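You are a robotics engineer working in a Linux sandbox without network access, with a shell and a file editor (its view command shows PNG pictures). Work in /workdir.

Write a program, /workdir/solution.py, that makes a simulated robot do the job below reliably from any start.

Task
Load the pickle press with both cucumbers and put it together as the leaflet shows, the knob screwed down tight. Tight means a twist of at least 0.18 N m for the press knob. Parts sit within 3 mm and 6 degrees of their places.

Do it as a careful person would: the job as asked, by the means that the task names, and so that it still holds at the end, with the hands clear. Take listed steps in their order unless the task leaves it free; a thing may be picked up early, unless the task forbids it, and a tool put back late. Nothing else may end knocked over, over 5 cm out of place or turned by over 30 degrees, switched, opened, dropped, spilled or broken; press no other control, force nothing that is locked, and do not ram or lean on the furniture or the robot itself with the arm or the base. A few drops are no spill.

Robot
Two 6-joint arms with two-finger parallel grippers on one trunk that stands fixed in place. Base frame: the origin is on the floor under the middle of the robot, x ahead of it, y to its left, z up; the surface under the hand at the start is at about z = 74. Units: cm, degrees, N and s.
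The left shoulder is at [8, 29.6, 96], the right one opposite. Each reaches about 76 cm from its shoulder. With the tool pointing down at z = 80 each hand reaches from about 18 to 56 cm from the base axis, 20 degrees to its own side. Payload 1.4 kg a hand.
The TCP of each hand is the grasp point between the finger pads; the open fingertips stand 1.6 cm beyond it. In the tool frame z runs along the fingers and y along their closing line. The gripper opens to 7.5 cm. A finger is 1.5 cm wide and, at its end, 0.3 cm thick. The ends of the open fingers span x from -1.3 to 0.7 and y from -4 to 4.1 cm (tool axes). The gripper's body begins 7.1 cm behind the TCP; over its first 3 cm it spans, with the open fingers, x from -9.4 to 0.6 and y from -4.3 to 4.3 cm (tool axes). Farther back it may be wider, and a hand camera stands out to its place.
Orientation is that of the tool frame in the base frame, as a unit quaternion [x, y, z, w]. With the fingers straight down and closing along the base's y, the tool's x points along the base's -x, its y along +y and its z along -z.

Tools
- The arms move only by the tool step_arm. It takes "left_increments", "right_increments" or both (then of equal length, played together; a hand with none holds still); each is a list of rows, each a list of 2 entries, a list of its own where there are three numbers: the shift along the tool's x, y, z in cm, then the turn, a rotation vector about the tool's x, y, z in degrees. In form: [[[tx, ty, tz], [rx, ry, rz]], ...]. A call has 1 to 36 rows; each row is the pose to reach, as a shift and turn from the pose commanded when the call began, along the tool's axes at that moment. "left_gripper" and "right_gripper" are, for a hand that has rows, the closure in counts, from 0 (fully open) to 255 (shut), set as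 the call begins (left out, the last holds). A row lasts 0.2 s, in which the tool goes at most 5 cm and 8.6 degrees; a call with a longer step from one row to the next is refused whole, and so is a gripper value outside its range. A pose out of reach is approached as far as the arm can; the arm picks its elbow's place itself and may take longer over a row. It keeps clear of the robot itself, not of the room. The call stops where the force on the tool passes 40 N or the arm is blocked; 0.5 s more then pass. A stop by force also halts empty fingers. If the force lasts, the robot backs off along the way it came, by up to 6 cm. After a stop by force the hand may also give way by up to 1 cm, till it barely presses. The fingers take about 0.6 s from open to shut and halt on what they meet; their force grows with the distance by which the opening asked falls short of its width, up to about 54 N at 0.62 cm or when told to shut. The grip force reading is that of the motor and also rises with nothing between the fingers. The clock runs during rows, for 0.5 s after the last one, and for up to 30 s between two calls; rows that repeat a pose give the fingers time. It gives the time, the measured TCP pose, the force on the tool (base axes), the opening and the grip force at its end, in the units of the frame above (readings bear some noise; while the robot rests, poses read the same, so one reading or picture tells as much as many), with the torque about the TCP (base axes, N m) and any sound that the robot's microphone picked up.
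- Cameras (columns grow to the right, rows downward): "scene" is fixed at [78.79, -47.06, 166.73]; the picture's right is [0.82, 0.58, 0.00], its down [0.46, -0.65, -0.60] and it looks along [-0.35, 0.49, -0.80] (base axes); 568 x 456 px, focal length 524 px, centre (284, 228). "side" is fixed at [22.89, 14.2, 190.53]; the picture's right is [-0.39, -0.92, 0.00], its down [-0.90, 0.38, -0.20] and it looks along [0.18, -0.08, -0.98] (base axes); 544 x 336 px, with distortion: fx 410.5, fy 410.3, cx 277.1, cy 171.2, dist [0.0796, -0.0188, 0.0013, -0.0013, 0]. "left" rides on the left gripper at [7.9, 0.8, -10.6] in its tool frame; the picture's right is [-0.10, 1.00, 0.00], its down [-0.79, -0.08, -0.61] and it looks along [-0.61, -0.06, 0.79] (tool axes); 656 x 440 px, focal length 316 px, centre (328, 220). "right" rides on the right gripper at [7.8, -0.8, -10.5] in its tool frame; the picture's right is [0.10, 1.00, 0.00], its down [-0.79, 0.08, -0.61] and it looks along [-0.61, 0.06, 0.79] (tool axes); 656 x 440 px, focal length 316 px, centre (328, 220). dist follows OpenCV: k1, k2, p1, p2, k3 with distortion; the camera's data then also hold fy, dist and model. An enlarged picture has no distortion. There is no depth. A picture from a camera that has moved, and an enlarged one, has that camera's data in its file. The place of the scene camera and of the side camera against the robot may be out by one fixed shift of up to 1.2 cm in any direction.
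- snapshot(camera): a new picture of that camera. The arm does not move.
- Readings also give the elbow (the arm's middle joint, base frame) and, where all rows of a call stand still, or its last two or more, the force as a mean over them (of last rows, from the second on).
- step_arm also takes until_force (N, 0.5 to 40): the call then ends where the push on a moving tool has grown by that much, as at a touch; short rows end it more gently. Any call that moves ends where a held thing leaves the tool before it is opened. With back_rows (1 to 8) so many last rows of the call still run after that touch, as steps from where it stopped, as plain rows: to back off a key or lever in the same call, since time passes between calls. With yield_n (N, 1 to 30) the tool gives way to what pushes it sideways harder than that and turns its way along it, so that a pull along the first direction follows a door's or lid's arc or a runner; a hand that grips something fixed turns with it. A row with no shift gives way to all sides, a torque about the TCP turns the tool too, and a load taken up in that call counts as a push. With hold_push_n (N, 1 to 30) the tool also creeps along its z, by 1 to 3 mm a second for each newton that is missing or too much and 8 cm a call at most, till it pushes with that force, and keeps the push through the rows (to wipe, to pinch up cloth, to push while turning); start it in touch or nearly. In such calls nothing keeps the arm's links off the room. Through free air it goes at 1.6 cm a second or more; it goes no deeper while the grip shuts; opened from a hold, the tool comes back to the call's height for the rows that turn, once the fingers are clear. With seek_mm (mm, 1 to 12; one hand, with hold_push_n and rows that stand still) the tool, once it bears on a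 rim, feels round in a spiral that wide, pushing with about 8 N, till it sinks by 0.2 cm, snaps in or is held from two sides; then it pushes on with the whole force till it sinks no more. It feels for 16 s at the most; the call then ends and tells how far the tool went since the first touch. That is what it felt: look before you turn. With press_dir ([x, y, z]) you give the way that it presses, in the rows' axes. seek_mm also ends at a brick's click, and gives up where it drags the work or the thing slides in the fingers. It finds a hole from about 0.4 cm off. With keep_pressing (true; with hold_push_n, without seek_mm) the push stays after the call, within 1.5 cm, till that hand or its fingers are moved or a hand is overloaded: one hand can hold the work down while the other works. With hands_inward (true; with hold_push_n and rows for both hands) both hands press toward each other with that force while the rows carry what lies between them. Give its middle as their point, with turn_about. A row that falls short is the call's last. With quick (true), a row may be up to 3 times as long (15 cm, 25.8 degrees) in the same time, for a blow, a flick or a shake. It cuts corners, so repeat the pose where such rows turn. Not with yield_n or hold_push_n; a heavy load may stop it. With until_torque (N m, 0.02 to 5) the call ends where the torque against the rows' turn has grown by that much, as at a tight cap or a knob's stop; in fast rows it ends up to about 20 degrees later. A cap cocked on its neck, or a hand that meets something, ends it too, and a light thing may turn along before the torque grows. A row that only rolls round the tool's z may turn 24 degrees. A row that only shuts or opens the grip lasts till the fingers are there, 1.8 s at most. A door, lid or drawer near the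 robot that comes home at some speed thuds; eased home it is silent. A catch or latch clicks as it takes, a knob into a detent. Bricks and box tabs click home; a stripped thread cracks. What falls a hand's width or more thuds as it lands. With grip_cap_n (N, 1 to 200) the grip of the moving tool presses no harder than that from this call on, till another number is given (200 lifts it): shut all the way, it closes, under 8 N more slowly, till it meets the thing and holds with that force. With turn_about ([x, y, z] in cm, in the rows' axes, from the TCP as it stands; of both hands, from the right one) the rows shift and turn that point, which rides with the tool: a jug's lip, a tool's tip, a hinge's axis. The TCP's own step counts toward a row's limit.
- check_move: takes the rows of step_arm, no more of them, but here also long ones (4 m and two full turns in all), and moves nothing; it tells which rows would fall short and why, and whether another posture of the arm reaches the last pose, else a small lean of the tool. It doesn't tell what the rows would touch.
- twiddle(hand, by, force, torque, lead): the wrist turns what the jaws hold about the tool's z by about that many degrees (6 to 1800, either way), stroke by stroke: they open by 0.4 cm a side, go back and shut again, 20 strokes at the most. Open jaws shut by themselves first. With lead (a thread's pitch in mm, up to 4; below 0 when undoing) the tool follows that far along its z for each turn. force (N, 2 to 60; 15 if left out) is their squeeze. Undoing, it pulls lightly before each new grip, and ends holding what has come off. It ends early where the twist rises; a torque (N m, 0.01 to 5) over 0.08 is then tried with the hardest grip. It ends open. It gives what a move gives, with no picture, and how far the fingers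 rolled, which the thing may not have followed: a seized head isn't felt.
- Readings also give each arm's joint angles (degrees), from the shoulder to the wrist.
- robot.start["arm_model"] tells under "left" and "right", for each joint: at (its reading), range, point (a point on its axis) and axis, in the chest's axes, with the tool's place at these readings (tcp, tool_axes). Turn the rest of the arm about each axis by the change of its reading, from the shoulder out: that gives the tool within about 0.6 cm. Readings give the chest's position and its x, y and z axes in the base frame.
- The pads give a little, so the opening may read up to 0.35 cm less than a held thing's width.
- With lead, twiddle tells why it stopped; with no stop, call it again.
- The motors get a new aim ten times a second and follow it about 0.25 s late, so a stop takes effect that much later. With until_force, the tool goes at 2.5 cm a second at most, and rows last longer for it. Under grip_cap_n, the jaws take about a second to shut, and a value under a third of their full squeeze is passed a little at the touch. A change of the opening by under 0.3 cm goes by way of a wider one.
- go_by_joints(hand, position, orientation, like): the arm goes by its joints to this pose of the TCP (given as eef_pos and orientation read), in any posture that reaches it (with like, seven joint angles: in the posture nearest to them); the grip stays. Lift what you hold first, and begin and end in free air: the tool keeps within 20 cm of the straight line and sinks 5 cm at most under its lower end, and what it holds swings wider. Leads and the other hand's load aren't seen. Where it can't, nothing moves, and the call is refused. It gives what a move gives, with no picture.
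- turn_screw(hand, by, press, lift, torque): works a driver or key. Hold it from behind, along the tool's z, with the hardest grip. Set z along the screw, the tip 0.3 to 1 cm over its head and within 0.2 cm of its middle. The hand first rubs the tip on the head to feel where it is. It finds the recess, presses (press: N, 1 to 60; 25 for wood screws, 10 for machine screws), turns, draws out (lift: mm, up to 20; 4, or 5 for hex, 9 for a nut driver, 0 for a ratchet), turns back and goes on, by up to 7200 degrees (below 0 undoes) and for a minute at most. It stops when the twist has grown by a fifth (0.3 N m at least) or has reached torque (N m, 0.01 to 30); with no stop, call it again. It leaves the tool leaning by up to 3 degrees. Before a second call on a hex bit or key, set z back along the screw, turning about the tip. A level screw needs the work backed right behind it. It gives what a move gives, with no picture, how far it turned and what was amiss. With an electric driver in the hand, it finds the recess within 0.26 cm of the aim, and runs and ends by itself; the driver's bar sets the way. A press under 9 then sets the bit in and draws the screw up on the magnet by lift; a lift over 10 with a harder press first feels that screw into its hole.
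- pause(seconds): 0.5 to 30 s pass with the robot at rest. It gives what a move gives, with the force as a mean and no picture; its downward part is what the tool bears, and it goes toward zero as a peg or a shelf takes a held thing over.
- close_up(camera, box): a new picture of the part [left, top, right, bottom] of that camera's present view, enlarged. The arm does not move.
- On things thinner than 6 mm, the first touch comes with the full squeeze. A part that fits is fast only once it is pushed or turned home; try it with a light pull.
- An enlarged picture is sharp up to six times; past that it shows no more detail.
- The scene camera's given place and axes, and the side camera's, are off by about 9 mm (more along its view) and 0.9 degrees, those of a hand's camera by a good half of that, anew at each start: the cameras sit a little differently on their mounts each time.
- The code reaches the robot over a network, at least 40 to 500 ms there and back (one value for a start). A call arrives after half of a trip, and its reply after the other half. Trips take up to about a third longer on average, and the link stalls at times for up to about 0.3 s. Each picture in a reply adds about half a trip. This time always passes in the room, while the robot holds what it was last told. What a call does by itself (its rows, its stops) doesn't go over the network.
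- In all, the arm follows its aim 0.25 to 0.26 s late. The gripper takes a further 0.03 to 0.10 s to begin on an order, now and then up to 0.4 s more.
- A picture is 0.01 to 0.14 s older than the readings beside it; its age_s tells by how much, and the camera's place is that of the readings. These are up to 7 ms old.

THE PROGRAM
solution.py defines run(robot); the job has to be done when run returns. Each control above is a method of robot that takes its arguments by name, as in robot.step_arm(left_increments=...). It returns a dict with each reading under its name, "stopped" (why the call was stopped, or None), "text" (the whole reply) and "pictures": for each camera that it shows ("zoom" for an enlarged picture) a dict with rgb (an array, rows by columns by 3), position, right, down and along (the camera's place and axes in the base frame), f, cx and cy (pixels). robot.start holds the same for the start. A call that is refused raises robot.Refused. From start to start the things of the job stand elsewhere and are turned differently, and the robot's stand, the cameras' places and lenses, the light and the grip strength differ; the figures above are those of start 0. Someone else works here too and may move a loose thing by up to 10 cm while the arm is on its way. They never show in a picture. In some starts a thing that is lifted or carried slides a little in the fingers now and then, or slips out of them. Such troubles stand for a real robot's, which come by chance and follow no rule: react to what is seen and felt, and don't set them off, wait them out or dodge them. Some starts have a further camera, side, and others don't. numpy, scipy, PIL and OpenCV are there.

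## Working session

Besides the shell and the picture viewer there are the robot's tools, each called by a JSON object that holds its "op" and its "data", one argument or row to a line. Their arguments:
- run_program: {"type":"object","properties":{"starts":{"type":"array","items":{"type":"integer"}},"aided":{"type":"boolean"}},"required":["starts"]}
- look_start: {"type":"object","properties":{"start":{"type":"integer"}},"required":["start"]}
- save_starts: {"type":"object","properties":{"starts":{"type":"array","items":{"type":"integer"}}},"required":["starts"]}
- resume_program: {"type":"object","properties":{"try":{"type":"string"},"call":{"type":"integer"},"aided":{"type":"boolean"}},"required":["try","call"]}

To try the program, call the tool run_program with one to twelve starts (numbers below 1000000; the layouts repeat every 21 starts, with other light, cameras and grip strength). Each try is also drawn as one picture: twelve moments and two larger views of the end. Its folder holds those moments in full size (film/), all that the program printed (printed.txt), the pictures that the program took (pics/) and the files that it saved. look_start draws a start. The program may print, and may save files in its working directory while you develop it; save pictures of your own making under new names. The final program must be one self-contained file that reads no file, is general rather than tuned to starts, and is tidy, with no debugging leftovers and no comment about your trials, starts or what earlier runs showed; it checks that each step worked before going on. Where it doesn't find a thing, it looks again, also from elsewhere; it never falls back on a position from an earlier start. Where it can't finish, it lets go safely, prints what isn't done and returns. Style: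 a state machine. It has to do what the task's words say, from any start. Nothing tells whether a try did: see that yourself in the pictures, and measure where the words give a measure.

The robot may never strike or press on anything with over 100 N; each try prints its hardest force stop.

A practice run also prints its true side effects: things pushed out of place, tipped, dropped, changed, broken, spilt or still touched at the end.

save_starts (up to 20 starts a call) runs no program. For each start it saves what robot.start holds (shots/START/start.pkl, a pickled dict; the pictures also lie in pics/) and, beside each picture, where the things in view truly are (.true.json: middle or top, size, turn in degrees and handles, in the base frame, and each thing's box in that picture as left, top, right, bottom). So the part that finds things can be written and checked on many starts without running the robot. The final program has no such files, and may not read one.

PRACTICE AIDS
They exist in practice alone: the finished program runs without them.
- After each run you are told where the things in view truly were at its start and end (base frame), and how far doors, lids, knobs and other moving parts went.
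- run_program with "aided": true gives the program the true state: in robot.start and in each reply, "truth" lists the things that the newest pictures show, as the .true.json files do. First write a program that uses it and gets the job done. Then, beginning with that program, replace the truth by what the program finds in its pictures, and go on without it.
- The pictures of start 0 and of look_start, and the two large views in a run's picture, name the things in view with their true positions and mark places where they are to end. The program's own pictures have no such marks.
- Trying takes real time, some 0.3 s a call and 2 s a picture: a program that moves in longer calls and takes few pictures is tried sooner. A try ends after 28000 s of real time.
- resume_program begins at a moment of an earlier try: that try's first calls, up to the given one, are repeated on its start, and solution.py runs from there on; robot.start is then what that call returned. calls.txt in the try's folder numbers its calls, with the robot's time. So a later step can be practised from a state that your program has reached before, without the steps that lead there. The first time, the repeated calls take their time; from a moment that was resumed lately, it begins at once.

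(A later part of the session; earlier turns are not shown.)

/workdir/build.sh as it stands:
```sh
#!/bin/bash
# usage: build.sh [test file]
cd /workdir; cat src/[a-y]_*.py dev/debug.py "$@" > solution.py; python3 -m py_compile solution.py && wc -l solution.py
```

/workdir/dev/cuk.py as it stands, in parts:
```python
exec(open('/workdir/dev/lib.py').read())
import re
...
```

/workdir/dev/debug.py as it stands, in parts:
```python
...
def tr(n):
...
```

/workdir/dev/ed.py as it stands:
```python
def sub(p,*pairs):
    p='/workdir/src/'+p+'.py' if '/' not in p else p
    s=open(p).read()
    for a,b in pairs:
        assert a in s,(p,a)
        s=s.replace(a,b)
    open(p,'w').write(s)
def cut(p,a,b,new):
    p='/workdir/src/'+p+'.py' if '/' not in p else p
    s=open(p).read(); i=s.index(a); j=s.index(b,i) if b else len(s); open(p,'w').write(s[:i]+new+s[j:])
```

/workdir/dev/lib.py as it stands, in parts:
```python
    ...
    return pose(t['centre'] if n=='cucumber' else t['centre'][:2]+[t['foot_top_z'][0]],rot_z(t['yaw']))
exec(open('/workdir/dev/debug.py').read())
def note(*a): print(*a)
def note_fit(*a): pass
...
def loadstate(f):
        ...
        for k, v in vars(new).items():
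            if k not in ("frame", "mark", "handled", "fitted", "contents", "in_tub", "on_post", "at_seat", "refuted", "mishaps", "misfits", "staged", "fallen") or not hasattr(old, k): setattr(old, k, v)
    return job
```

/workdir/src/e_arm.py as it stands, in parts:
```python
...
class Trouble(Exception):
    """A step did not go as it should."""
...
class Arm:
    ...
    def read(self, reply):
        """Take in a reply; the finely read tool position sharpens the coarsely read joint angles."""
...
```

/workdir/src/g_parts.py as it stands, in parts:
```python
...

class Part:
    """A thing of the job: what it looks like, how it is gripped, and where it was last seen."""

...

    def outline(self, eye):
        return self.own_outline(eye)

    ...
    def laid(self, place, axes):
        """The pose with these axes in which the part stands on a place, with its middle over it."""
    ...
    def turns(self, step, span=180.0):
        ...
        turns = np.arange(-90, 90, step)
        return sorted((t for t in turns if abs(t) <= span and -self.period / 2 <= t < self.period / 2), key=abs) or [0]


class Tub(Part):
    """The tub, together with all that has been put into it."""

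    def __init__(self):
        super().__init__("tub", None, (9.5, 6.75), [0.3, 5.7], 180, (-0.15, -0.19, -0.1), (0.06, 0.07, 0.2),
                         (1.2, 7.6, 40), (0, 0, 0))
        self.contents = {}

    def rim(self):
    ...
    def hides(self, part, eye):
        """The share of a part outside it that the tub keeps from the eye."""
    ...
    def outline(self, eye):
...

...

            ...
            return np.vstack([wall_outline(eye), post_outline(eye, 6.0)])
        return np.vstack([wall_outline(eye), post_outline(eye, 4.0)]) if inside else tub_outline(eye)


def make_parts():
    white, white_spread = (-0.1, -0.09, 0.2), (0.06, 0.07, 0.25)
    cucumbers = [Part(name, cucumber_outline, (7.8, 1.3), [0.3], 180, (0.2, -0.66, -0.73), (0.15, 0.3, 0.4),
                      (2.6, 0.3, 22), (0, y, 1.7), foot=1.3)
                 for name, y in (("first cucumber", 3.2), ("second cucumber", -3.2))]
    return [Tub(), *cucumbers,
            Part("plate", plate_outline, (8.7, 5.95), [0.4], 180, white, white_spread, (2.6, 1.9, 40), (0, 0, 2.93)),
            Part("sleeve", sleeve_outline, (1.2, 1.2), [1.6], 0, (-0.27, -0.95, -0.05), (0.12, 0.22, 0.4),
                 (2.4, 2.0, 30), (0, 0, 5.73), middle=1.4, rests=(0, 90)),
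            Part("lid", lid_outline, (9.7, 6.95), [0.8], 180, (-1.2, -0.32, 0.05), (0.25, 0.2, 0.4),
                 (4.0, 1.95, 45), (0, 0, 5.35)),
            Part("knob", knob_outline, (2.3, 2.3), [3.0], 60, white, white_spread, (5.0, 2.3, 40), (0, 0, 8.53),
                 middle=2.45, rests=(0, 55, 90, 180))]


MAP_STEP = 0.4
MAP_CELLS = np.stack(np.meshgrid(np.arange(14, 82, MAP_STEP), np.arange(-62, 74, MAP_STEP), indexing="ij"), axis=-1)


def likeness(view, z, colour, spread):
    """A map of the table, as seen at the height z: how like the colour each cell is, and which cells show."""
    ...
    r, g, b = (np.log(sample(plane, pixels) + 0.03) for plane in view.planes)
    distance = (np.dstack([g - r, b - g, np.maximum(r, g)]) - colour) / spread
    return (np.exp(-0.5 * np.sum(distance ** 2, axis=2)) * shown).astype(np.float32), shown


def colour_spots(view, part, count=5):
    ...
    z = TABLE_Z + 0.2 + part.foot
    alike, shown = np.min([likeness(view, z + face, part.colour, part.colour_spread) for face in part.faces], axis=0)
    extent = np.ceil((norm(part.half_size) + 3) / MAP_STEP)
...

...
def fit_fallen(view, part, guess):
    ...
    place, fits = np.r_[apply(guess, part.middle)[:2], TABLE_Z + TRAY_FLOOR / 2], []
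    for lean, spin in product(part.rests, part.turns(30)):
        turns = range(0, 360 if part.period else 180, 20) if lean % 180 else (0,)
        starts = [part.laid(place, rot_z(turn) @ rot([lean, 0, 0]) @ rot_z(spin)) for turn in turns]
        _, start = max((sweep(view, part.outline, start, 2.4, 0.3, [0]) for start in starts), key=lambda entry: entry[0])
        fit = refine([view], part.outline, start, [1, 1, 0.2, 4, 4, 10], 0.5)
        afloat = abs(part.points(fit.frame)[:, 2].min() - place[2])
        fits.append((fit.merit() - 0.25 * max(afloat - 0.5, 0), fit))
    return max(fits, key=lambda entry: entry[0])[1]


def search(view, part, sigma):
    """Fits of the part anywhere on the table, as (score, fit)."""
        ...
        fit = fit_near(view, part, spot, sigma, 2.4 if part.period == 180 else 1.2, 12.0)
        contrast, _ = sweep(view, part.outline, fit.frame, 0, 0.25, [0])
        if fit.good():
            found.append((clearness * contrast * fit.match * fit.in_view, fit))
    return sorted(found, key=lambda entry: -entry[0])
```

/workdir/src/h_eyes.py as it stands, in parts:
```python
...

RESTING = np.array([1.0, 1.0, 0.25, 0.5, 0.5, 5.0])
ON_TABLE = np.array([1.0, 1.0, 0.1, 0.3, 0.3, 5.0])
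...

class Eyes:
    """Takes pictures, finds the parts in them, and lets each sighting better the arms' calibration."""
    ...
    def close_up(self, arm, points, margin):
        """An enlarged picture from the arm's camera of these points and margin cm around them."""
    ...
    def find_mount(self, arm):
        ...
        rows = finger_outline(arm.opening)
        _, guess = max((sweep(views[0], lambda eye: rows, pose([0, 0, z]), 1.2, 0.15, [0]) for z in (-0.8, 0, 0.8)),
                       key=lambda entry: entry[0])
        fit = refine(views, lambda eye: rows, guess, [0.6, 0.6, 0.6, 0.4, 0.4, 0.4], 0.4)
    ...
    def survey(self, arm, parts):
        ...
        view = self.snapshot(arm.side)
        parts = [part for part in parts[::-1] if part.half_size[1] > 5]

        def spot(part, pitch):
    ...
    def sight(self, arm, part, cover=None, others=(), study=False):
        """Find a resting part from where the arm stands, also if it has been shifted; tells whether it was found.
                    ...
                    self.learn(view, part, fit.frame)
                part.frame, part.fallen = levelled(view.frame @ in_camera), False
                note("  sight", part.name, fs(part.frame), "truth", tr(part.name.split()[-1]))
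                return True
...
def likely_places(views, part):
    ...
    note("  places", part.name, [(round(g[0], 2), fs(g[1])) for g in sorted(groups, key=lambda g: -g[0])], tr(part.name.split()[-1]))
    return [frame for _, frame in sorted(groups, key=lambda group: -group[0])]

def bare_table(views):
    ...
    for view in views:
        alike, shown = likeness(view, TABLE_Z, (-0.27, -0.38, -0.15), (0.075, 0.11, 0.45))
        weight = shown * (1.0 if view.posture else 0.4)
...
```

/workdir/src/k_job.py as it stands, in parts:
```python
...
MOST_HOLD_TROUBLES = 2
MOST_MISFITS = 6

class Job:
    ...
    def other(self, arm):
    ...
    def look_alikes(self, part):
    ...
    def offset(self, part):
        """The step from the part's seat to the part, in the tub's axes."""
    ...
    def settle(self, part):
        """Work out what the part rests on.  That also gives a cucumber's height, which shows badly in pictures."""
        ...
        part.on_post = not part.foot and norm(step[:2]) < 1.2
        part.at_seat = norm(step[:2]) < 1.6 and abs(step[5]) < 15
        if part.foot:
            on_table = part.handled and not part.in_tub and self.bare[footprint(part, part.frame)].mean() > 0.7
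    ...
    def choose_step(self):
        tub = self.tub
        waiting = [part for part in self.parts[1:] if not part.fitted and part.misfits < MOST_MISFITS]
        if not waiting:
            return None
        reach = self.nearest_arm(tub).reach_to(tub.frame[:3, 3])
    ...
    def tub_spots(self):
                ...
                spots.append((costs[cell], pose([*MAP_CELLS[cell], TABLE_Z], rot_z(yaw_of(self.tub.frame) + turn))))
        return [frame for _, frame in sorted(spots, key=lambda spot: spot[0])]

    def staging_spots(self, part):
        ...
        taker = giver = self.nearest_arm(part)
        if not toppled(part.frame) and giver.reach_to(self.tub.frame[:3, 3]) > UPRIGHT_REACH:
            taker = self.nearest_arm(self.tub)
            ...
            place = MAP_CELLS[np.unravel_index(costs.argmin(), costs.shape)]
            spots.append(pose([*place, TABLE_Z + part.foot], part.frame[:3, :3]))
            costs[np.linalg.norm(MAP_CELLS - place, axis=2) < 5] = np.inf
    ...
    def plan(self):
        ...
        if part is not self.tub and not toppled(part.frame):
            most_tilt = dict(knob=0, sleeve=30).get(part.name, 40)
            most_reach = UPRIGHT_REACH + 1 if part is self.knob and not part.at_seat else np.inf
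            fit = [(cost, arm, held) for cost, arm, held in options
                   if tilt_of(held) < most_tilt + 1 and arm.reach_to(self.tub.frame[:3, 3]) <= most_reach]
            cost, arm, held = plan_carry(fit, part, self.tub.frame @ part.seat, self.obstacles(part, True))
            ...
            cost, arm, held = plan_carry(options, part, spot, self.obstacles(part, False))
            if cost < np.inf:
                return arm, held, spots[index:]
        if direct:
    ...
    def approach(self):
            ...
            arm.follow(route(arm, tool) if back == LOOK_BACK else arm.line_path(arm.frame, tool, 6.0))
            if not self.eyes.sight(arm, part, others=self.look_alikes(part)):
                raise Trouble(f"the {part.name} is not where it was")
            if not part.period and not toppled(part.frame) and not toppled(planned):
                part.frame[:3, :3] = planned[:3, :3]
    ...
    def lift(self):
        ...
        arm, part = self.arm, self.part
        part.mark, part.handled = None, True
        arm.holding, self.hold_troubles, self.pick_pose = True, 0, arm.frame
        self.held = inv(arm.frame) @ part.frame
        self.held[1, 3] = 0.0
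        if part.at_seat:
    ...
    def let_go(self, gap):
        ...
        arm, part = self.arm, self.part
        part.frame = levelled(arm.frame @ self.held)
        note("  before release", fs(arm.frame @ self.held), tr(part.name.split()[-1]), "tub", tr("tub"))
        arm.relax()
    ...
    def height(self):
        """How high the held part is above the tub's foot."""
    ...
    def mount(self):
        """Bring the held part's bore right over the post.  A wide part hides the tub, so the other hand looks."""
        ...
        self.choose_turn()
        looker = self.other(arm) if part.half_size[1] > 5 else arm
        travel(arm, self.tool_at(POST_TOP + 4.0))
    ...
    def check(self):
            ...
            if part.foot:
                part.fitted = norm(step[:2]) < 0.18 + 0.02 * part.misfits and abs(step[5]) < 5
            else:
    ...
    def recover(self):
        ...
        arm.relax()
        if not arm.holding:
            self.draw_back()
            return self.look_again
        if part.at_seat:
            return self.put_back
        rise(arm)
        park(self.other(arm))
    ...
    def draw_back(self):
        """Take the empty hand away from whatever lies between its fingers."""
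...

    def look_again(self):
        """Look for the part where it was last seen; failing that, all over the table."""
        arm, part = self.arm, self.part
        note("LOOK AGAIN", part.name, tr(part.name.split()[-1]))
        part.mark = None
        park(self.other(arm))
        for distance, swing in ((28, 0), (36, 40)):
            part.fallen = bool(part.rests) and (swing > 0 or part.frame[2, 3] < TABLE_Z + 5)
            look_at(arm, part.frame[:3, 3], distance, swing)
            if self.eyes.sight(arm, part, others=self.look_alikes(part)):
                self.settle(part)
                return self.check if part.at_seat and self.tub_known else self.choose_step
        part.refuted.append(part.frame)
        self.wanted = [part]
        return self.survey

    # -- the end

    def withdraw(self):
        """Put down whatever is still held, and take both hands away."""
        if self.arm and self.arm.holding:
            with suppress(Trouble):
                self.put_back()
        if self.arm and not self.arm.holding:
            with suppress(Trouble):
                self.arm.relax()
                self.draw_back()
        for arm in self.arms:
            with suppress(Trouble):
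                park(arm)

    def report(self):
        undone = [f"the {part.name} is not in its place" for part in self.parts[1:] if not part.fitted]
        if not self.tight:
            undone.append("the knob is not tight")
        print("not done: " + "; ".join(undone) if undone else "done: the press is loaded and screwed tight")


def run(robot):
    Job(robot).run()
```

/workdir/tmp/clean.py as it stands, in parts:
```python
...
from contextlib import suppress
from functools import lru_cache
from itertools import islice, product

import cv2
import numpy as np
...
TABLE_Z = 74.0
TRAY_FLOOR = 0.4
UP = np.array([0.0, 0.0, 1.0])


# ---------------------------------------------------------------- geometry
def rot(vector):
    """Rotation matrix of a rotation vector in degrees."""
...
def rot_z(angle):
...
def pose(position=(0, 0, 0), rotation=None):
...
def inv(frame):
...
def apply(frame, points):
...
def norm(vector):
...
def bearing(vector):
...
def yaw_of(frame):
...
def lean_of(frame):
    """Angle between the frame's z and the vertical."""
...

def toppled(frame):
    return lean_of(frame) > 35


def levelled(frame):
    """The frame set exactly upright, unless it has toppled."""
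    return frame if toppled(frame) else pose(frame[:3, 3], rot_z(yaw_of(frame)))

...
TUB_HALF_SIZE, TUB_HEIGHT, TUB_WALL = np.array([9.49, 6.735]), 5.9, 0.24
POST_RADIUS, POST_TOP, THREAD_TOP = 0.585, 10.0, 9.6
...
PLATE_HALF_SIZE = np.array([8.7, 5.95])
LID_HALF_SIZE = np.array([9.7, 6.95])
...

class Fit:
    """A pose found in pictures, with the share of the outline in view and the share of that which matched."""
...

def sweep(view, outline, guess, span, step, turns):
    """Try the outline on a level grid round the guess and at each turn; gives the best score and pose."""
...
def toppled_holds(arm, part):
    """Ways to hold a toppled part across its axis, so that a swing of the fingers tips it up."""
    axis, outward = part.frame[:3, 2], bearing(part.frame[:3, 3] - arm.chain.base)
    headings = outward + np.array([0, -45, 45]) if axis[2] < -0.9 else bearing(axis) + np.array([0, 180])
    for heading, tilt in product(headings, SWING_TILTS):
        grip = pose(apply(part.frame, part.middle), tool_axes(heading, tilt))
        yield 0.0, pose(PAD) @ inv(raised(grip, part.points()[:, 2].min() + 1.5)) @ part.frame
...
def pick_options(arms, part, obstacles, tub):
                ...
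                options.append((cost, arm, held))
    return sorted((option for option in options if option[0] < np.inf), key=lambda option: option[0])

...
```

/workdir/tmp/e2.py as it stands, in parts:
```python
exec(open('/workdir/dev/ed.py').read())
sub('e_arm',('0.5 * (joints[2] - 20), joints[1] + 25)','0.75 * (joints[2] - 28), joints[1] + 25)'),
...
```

View /workdir/tmp/o.png

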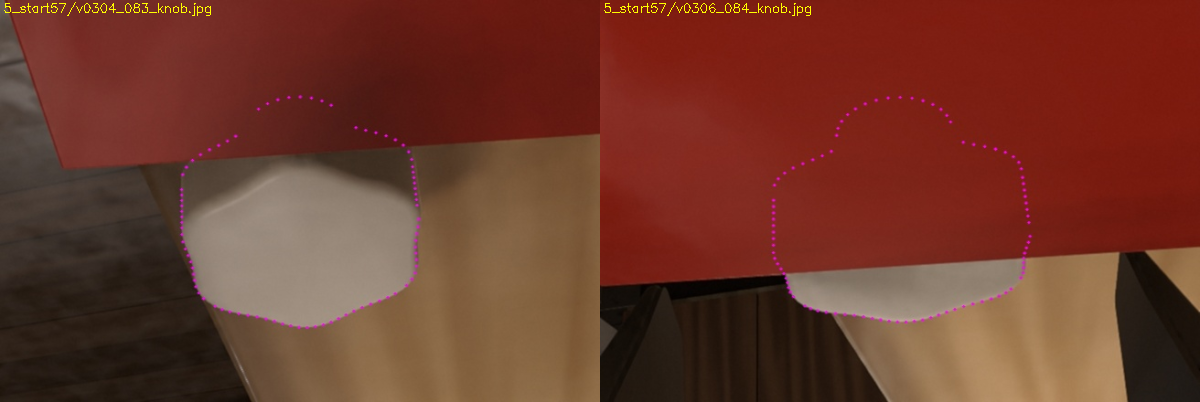

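```bash
cd /workdir && cp -r src tmp/src_bak035 && cat tmp/t_drop.py && cat > tmp/e3.py <<'E'
exec(open('/workdir/dev/ed.py').read())
sub('a_base',('from functools import','from dataclasses import dataclass\nfrom functools import'),
('''def toppled(frame):
    return lean_of(frame) > 35


''',''),
('    return frame if toppled(frame) else pose','    return frame if lean_of(frame) > TOPPLED else pose'),
('TRAY_FLOOR = 0.4\n','TRAY_FLOOR = 0.4\nTOPPLED = 35.0    # the lean beyond which a part no longer comes to stand\n'))
sub('a_base',('from dataclasses import dataclass\n',''))
cut('g_parts','class Part:','    def outline(self, eye):\n        return self.own','''# A colour is the mean and the spread of the logarithms of green over red, blue over green, and brightness.
TUB_COLOUR = (-0.15, -0.19, -0.1), (0.06, 0.07, 0.2)
CUCUMBER_COLOUR = (0.2, -0.66, -0.73), (0.15, 0.3, 0.4)
WHITE_COLOUR = (-0.1, -0.09, 0.2), (0.06, 0.07, 0.25)
SLEEVE_COLOUR = (-0.27, -0.95, -0.05), (0.12, 0.22, 0.4)
LID_COLOUR = (-1.2, -0.32, 0.05), (0.25, 0.2, 0.4)
TABLE_COLOUR = (-0.27, -0.38, -0.15), (0.075, 0.11, 0.45)


class Part:
    """A thing of the job: what it looks like, how it is gripped, and where it was last seen."""

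    def __init__(self, name, outline, colour, *, half_size, faces, period, least_score, width, grip_height, force,
                 seat=(0, 0, 0), entry=POST_TOP, most_tilt=40, foot=0.0, middle=0.0, rests=()):
        self.name, self.own_outline, self.colour = name, outline, colour
        self.half_size = np.array(half_size, float)
        self.wide = self.half_size[1] > 5
        self.faces = faces                  # heights at which all of its footprint shows its colour
        self.period = period                # the turn after which it looks the same; 0 if round
        self.least_score = least_score      # what a find must score to count
        self.width, self.grip_height, self.force = width, grip_height, force
        self.seat = pose(seat)              # its place in the tub's frame
        self.entry = entry                  # the height at which it meets what it goes onto
        self.most_tilt = most_tilt          # how far the fingers may slant when they put it in
        self.foot = foot                    # height of its origin over what it rests on; only cucumbers have one
        self.middle = middle * UP           # where it is gripped when it has toppled
        self.rests = rests                  # the leans at which it may come to rest, if it can topple
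        self.frame = None
        self.mark = None                    # its number in the calibration, as long as it has not moved
        self.fallen = False                 # whether it may lie any way up
        self.askew = False                  # whether it is propped up on something
        self.handled = self.fitted = False
        self.in_tub = self.on_post = self.at_seat = False
        self.refuted = []                   # places where it was looked for in vain
        self.mishaps = self.misfits = self.staged = 0

    @property
    def toppled(self):
        return bool(self.rests) and lean_of(self.frame) > TOPPLED

''')
sub('g_parts',
('''        super().__init__("tub", None, (9.5, 6.75), [0.3, 5.7], 180, (-0.15, -0.19, -0.1), (0.06, 0.07, 0.2),
                         (1.2, 7.6, 40), (0, 0, 0))''',
'''        super().__init__("tub", tub_outline, TUB_COLOUR, half_size=TUB_HALF_SIZE, faces=[0.3, 5.7], period=180,
                         least_score=0.08, width=1.2, grip_height=7.6, force=40)'''),
('if inside else tub_outline(eye)','if inside else self.own_outline(eye)'),
('def likeness(view, z, colour, spread):','def likeness(view, z, colour):'),
('''np.maximum(r, g)]) - colour) / spread''','''np.maximum(r, g)]) - colour[0]) / colour[1]'''),
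('part.colour, part.colour_spread)','part.colour)'),
('''        return sorted((t for t in turns if abs(t) <= span and -self.period / 2 <= t < self.period / 2), key=abs) or [0]
''','''        return sorted((t for t in turns if abs(t) <= span and -self.period / 2 <= t < self.period / 2), key=abs) or [0]

    def attitudes(self):
        """The axes with which it may lie after a fall: for each lean a list of turns."""
        if not self.rests:
            leans = [(0, 0), (0, -22), (0, 22)] + [(roll, 0) for roll in (-42, -22, 22, 42) if self.wide]
            return [[rot_z(turn) @ rot([*lean, 0]) for turn in self.turns(12)] for lean in leans]
        turns = range(0, 360 if self.period else 180, 20)
        return [[rot_z(turn) @ rot([lean, 0, 0]) @ rot_z(spin) for turn in (turns if lean % 180 else [0])]
                for lean, spin in product(self.rests, self.turns(30))]
'''),
('''    for lean, spin in product(part.rests, part.turns(30)):
        turns = range(0, 360 if part.period else 180, 20) if lean % 180 else (0,)
        starts = [part.laid(place, rot_z(turn) @ rot([lean, 0, 0]) @ rot_z(spin)) for turn in turns]
        _, start = max((sweep(view, part.outline, start, 2.4, 0.3, [0]) for start in starts), key=lambda entry: entry[0])
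''','''    for turns in part.attitudes():
        _, start = max((sweep(view, part.outline, part.laid(place, axes), 2.4, 0.3) for axes in turns), key=FIRST)
'''),
('''def search(view, part, sigma):''','''def fits_about(views, part, place):
    """Fits of a part that may lie at any height and lean round a place; two views fix its height."""
    span, fits = 4 + part.half_size[0] / 2, []
    for view, shift in product(views, product((-span, span), (-span, span), (3.0, 7.5))):
        starts = [max((sweep(view, part.outline, pose(place + shift, axes) @ pose(-part.middle), span, span / 10)
                       for axes in turns), key=FIRST) for turns in part.attitudes()]
        for _, start in sorted(starts, key=FIRST)[-3:]:
            fit = refine([view], part.outline, start, ASKEW, span / 8)
            if fit.good(0.4):
                fits.append(refine(views, part.outline, fit.frame, ASKEW, span / 8))
    return fits


def search(view, part, sigma):'''),
)
cut('g_parts','def make_parts():','MAP_STEP =','''def make_parts():
    """The tub, and what goes into it in the leaflet's order."""
    cucumbers = [Part(name, cucumber_outline, CUCUMBER_COLOUR, half_size=(7.8, 1.3), faces=[0.3], period=180,
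                      least_score=0.15, width=2.6, grip_height=0.35, force=22, seat=(0, y, 1.7), foot=1.3)
                 for name, y in (("first cucumber", 3.2), ("second cucumber", -3.2))]
    return [Tub(), *cucumbers,
            Part("plate", plate_outline, WHITE_COLOUR, half_size=PLATE_HALF_SIZE, faces=[0.4], period=180,
                 least_score=0.28, width=2.6, grip_height=1.9, force=40, seat=(0, 0, 2.93)),
            Part("sleeve", sleeve_outline, SLEEVE_COLOUR, half_size=(1.2, 1.2), faces=[1.6], period=0,
                 least_score=0.08, width=2.4, grip_height=2.0, force=30, seat=(0, 0, 5.73), most_tilt=30,
                 middle=1.4, rests=(0, 90)),
            Part("lid", lid_outline, LID_COLOUR, half_size=LID_HALF_SIZE, faces=[0.8], period=180,
                 least_score=0.2, width=4.0, grip_height=1.95, force=45, seat=(0, 0, 5.35), entry=7.95),
            Part("knob", knob_outline, WHITE_COLOUR, half_size=(2.3, 2.3), faces=[3.0], period=60,
                 least_score=0.42, width=5.0, grip_height=2.3, force=40, seat=(0, 0, 8.53), most_tilt=0,
                 middle=2.45, rests=(0, 55, 90, 180))]


''')
sub('a_base',('from itertools import islice, product\n','from itertools import islice, product\nfrom operator import itemgetter\n'),('UP = np.array([0.0, 0.0, 1.0])\n','UP = np.array([0.0, 0.0, 1.0])\nFIRST = itemgetter(0)\n'))
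sub('d_fit',('span, step, turns):','span, step, turns=(0,)):'),
('''class Fit:''','''# How well a pose is known beforehand: the spread of its three shifts and three turns.
ON_TABLE = np.array([1.0, 1.0, 0.1, 0.3, 0.3, 5.0])
RESTING = np.array([1.0, 1.0, 0.25, 0.5, 0.5, 5.0])
IN_HAND = np.array([0.3, 0.3, 0.3, 1.5, 1.5, 3.0])
ANYHOW = np.array([2.0, 2.0, 2.0, 4.0, 4.0, 6.0])
ASKEW = np.array([2.0, 2.0, 2.0, 10.0, 10.0, 10.0])


class Fit:'''))
cut('h_eyes','RESTING = np','class Eyes','')
sub('h_eyes',('likeness(view, TABLE_Z, (-0.27, -0.38, -0.15), (0.075, 0.11, 0.45))','likeness(view, TABLE_Z, TABLE_COLOUR)'),
('if part.half_size[1] > 5]','if part.wide]'),
('''                part.frame, part.fallen = levelled(view.frame @ in_camera), False
''','''                part.frame = view.frame @ in_camera if part.askew else levelled(view.frame @ in_camera)
                part.fallen = False
'''),
('''        _, guess = max((sweep(views[0], lambda eye: rows, pose([0, 0, z]), 1.2, 0.15, [0]) for z in (-0.8, 0, 0.8)),
                       key=lambda entry: entry[0])''','''        _, guess = max((sweep(views[0], lambda eye: rows, pose(z * UP), 1.2, 0.15) for z in (-0.8, 0, 0.8)), key=FIRST)'''),
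('sorted(groups, key=lambda group: -group[0])]','sorted(groups, key=FIRST, reverse=True)]'),
)
sub('g_parts',('max(fits, key=lambda entry: entry[0])','max(fits, key=FIRST)'),('sorted(found, key=lambda entry: -entry[0])','sorted(found, key=FIRST, reverse=True)'),('fit.frame, 0, 0.25, [0])','fit.frame, 0, 0.25)'))
sub('i_plan',('toppled(part.frame)','part.toppled'),('key=lambda option: option[0]','key=FIRST'),('key=lambda entry: entry[0]','key=FIRST'),
('''    """Ways to hold a toppled part across its axis, so that a swing of the fingers tips it up."""
''','''    """Ways to hold a toppled part across its axis, so that a swing of the fingers tips it up.

    A sleeve that lies in the tub may also be taken out by its ends.
    """
'''),
('''    headings = outward + np.array([0, -45, 45]) if axis[2] < -0.9 else bearing(axis) + np.array([0, 180])
''','''    turns = np.arange(0, 360, 90 if part.in_tub and not part.period else 180)
    headings = outward + np.array([0, -45, 45]) if axis[2] < -0.9 else bearing(axis) + turns
'''),
('''            if cost < np.inf:
                gap = min(''','''            if cost < np.inf and apply(tool, HAND_CORNERS)[:, 2].min() > TABLE_Z - 0.5:
                gap = min('''),
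)
sub('k_job',('not toppled(part.frame) and not toppled(planned)','max(lean_of(part.frame), lean_of(planned)) < TOPPLED'),
('toppled(part.frame)','part.toppled'),('key=lambda spot: spot[0]','key=FIRST'),
('if part.half_size[1] > 5 else arm','if part.wide else arm'),
('''            most_tilt = dict(knob=0, sleeve=30).get(part.name, 40)
''',''),('tilt_of(held) < most_tilt + 1','tilt_of(held) < part.most_tilt + 1'),
('pose([*place, TABLE_Z + part.foot], part.frame[:3, :3])','pose([*place, TABLE_Z + part.foot], rot_z(yaw_of(part.frame)))'),
('''abs(step[5]) < 15
        if part.foot:''','''abs(step[5]) < 15 and not part.askew
        if part.foot and not part.askew:'''),
('''            if not self.eyes.sight(arm, part, others=self.look_alikes(part)):
                raise Trouble(f"the {part.name} is not where it was")''','''            behind = part is not self.tub and not part.in_tub and self.tub.hides(part, apply(tool, arm.mount[:3, 3]))
            if not self.eyes.sight(arm, part, self.tub.rim() if behind else None, self.look_alikes(part)):
                raise Trouble(f"the {part.name} is not where it was")'''),
('''        part.mark, part.handled = None, True
        arm.holding''','''        part.mark, part.handled, part.askew = None, True, False
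        arm.holding'''),
('self.held[1, 3] = 0.0','self.held[1, 3] -= apply(self.held, part.middle)[1]'),
('''        part.frame = levelled(arm.frame @ self.held)
''','''        part.frame, self.pick_pose = levelled(arm.frame @ self.held), None
'''),
('''        if not arm.holding:
            self.draw_back()
            return self.look_again''','''        if not arm.holding:
            if self.pick_pose is not None:
                lost_at, self.pick_pose = arm.frame @ self.held, None
                part.frame = pose([*lost_at[:2, 3], TABLE_Z + TRAY_FLOOR / 2 + part.foot], rot_z(yaw_of(lost_at)))
            self.draw_back()
            return self.look_again'''),
)
cut('k_job','    def look_again(self):','    # -- the end','''    def look_again(self):
        """Look for the part where it was last seen and on the tub; failing that, all over the table."""
        part, tub = self.part, self.tub
        note("LOOK AGAIN", part.name, tr(part.name.split()[-1]))
        part.mark, part.askew = None, False
        park(self.other(self.arm))
        ways = [self.look_at_place]
        if part is not tub and part.handled:
            beyond = np.max(np.abs(apply(inv(tub.frame), part.frame[:3, 3])[:2]) - tub.half_size)
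            ways.insert(0 if beyond < part.half_size[1] + 3 else 1, self.look_on_tub)
        if not any(way() for way in ways):
            part.refuted.append(part.frame)
            self.wanted = [part]
            return self.survey
        self.settle(part)
        return self.check if part.at_seat and self.offset(part)[2] < 0.4 and self.tub_known else self.choose_step

    def look_at_place(self):
        """Look for the part round its last place, from two sides; tells whether it is there."""
        part = self.part
        for distance, swing in ((28, 0), (36, 40)):
            part.fallen = bool(part.rests) and (swing > 0 or part.frame[2, 3] < TABLE_Z + 5)
            look_at(self.arm, part.frame[:3, 3], distance, swing)
            if self.eyes.sight(self.arm, part, others=self.look_alikes(part)):
                return True
        return False

    def look_on_tub(self):
        """Look for the part in, on and against the tub, from two sides; tells whether it is there."""
        part, tub, views = self.part, self.tub, []
        for swing, tilt in ((-40, 0), (40, 30)):
            look_at(self.arm, apply(tub.frame, 5 * UP), 30, swing * (-1) ** part.mishaps, tilt)
            views.append(self.eyes.close_up(self.arm, tub.rim(), part.half_size[0] + 1))
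        fits = [fit for fit in fits_about(views, part, tub.frame[:3, 3]) if fit.good(0.55)
                and all(norm((fit.frame - other)[:3, 3]) > 1.5 for other in self.look_alikes(part))]
        if fits:
            frame = max(fits, key=Fit.merit).frame
            note_fit("on tub", views[0], part.outline, max(fits, key=Fit.merit))
            note_fit("on tub", views[1], part.outline, max(fits, key=Fit.merit))
            part.askew = lean_of(frame) > 6 or (part.foot > 0 and frame[2, 3] > TABLE_Z + 2 * part.foot)
            part.frame, part.fallen = frame if part.askew else levelled(frame), False
        return bool(fits)

''')
sub('k_job',('''        waiting = [part for part in self.parts[1:] if not part.fitted and part.misfits < MOST_MISFITS]
        if not waiting:
''','''        waiting = [part for part in self.parts[1:] if not part.fitted]
        if not waiting or waiting[0].misfits > MOST_MISFITS:
'''),('MOST_MISFITS = 6','MOST_MISFITS = 8'),('< 0.18 + 0.02 * part.misfits and','< min(0.18 + 0.02 * part.misfits, 0.3) and'))
sub('/workdir/dev/debug.py',('"staged", "fallen")','"staged", "fallen", "askew")'))
sub('/workdir/dev/lib.py',('"staged", "fallen")','"staged", "fallen", "askew")'))
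E
./py tmp/e3.py; grep -n "toppled(\|lambda entry" src/*.py; ./build.sh; grep STATE runs/035_start55/notes.txt | grep "mount\|load\|deliver" | tr '\n' ';'
```

```text
def test(job, name):
    for k in (4, 6):
        job.part = part = job.parts[k]
        st = job.approach
        while st.__name__ != "deliver":
            st = st()
            if st.__name__ == "choose_step": st = job.approach
        arm = job.arm
        at = (arm.frame @ job.held)[:3, 3]
        arm.set_opening(FULL_OPENING, rows=12)
        for d, sw in ((28, 0), (24, 40), (34, -40)):
            look_at(arm, np.r_[at[:2], 75], d, sw)
            job.eyes.snapshot(arm.side)
            t = DEV["truth"][part.name]
            job.eyes.close_up(arm, np.array([t["centre"]]), 4.5)
        print(part.name, "dropped at", at.round(1), DEV["truth"][part.name], DEV["calls"])
    keep_state(job, job.choose_step)
src/g_parts.py:42:    def toppled(self):
2376 solution.py
70 173s STATE deliver first cucumber left;70 173s STATE load first cucumber left;103 236s STATE deliver second cucumber left;103 236s STATE load second cucumber left;136 293s STATE deliver plate left;136 293s STATE mount plate left;172 365s STATE deliver sleeve right;193 413s STATE deliver sleeve left;193 413s STATE mount sleeve left;225 464s STATE deliver lid left;225 464s STATE mount lid left;268 541s STATE deliver knob right;289 588s STATE deliver knob left;289 588s STATE mount knob left;
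```

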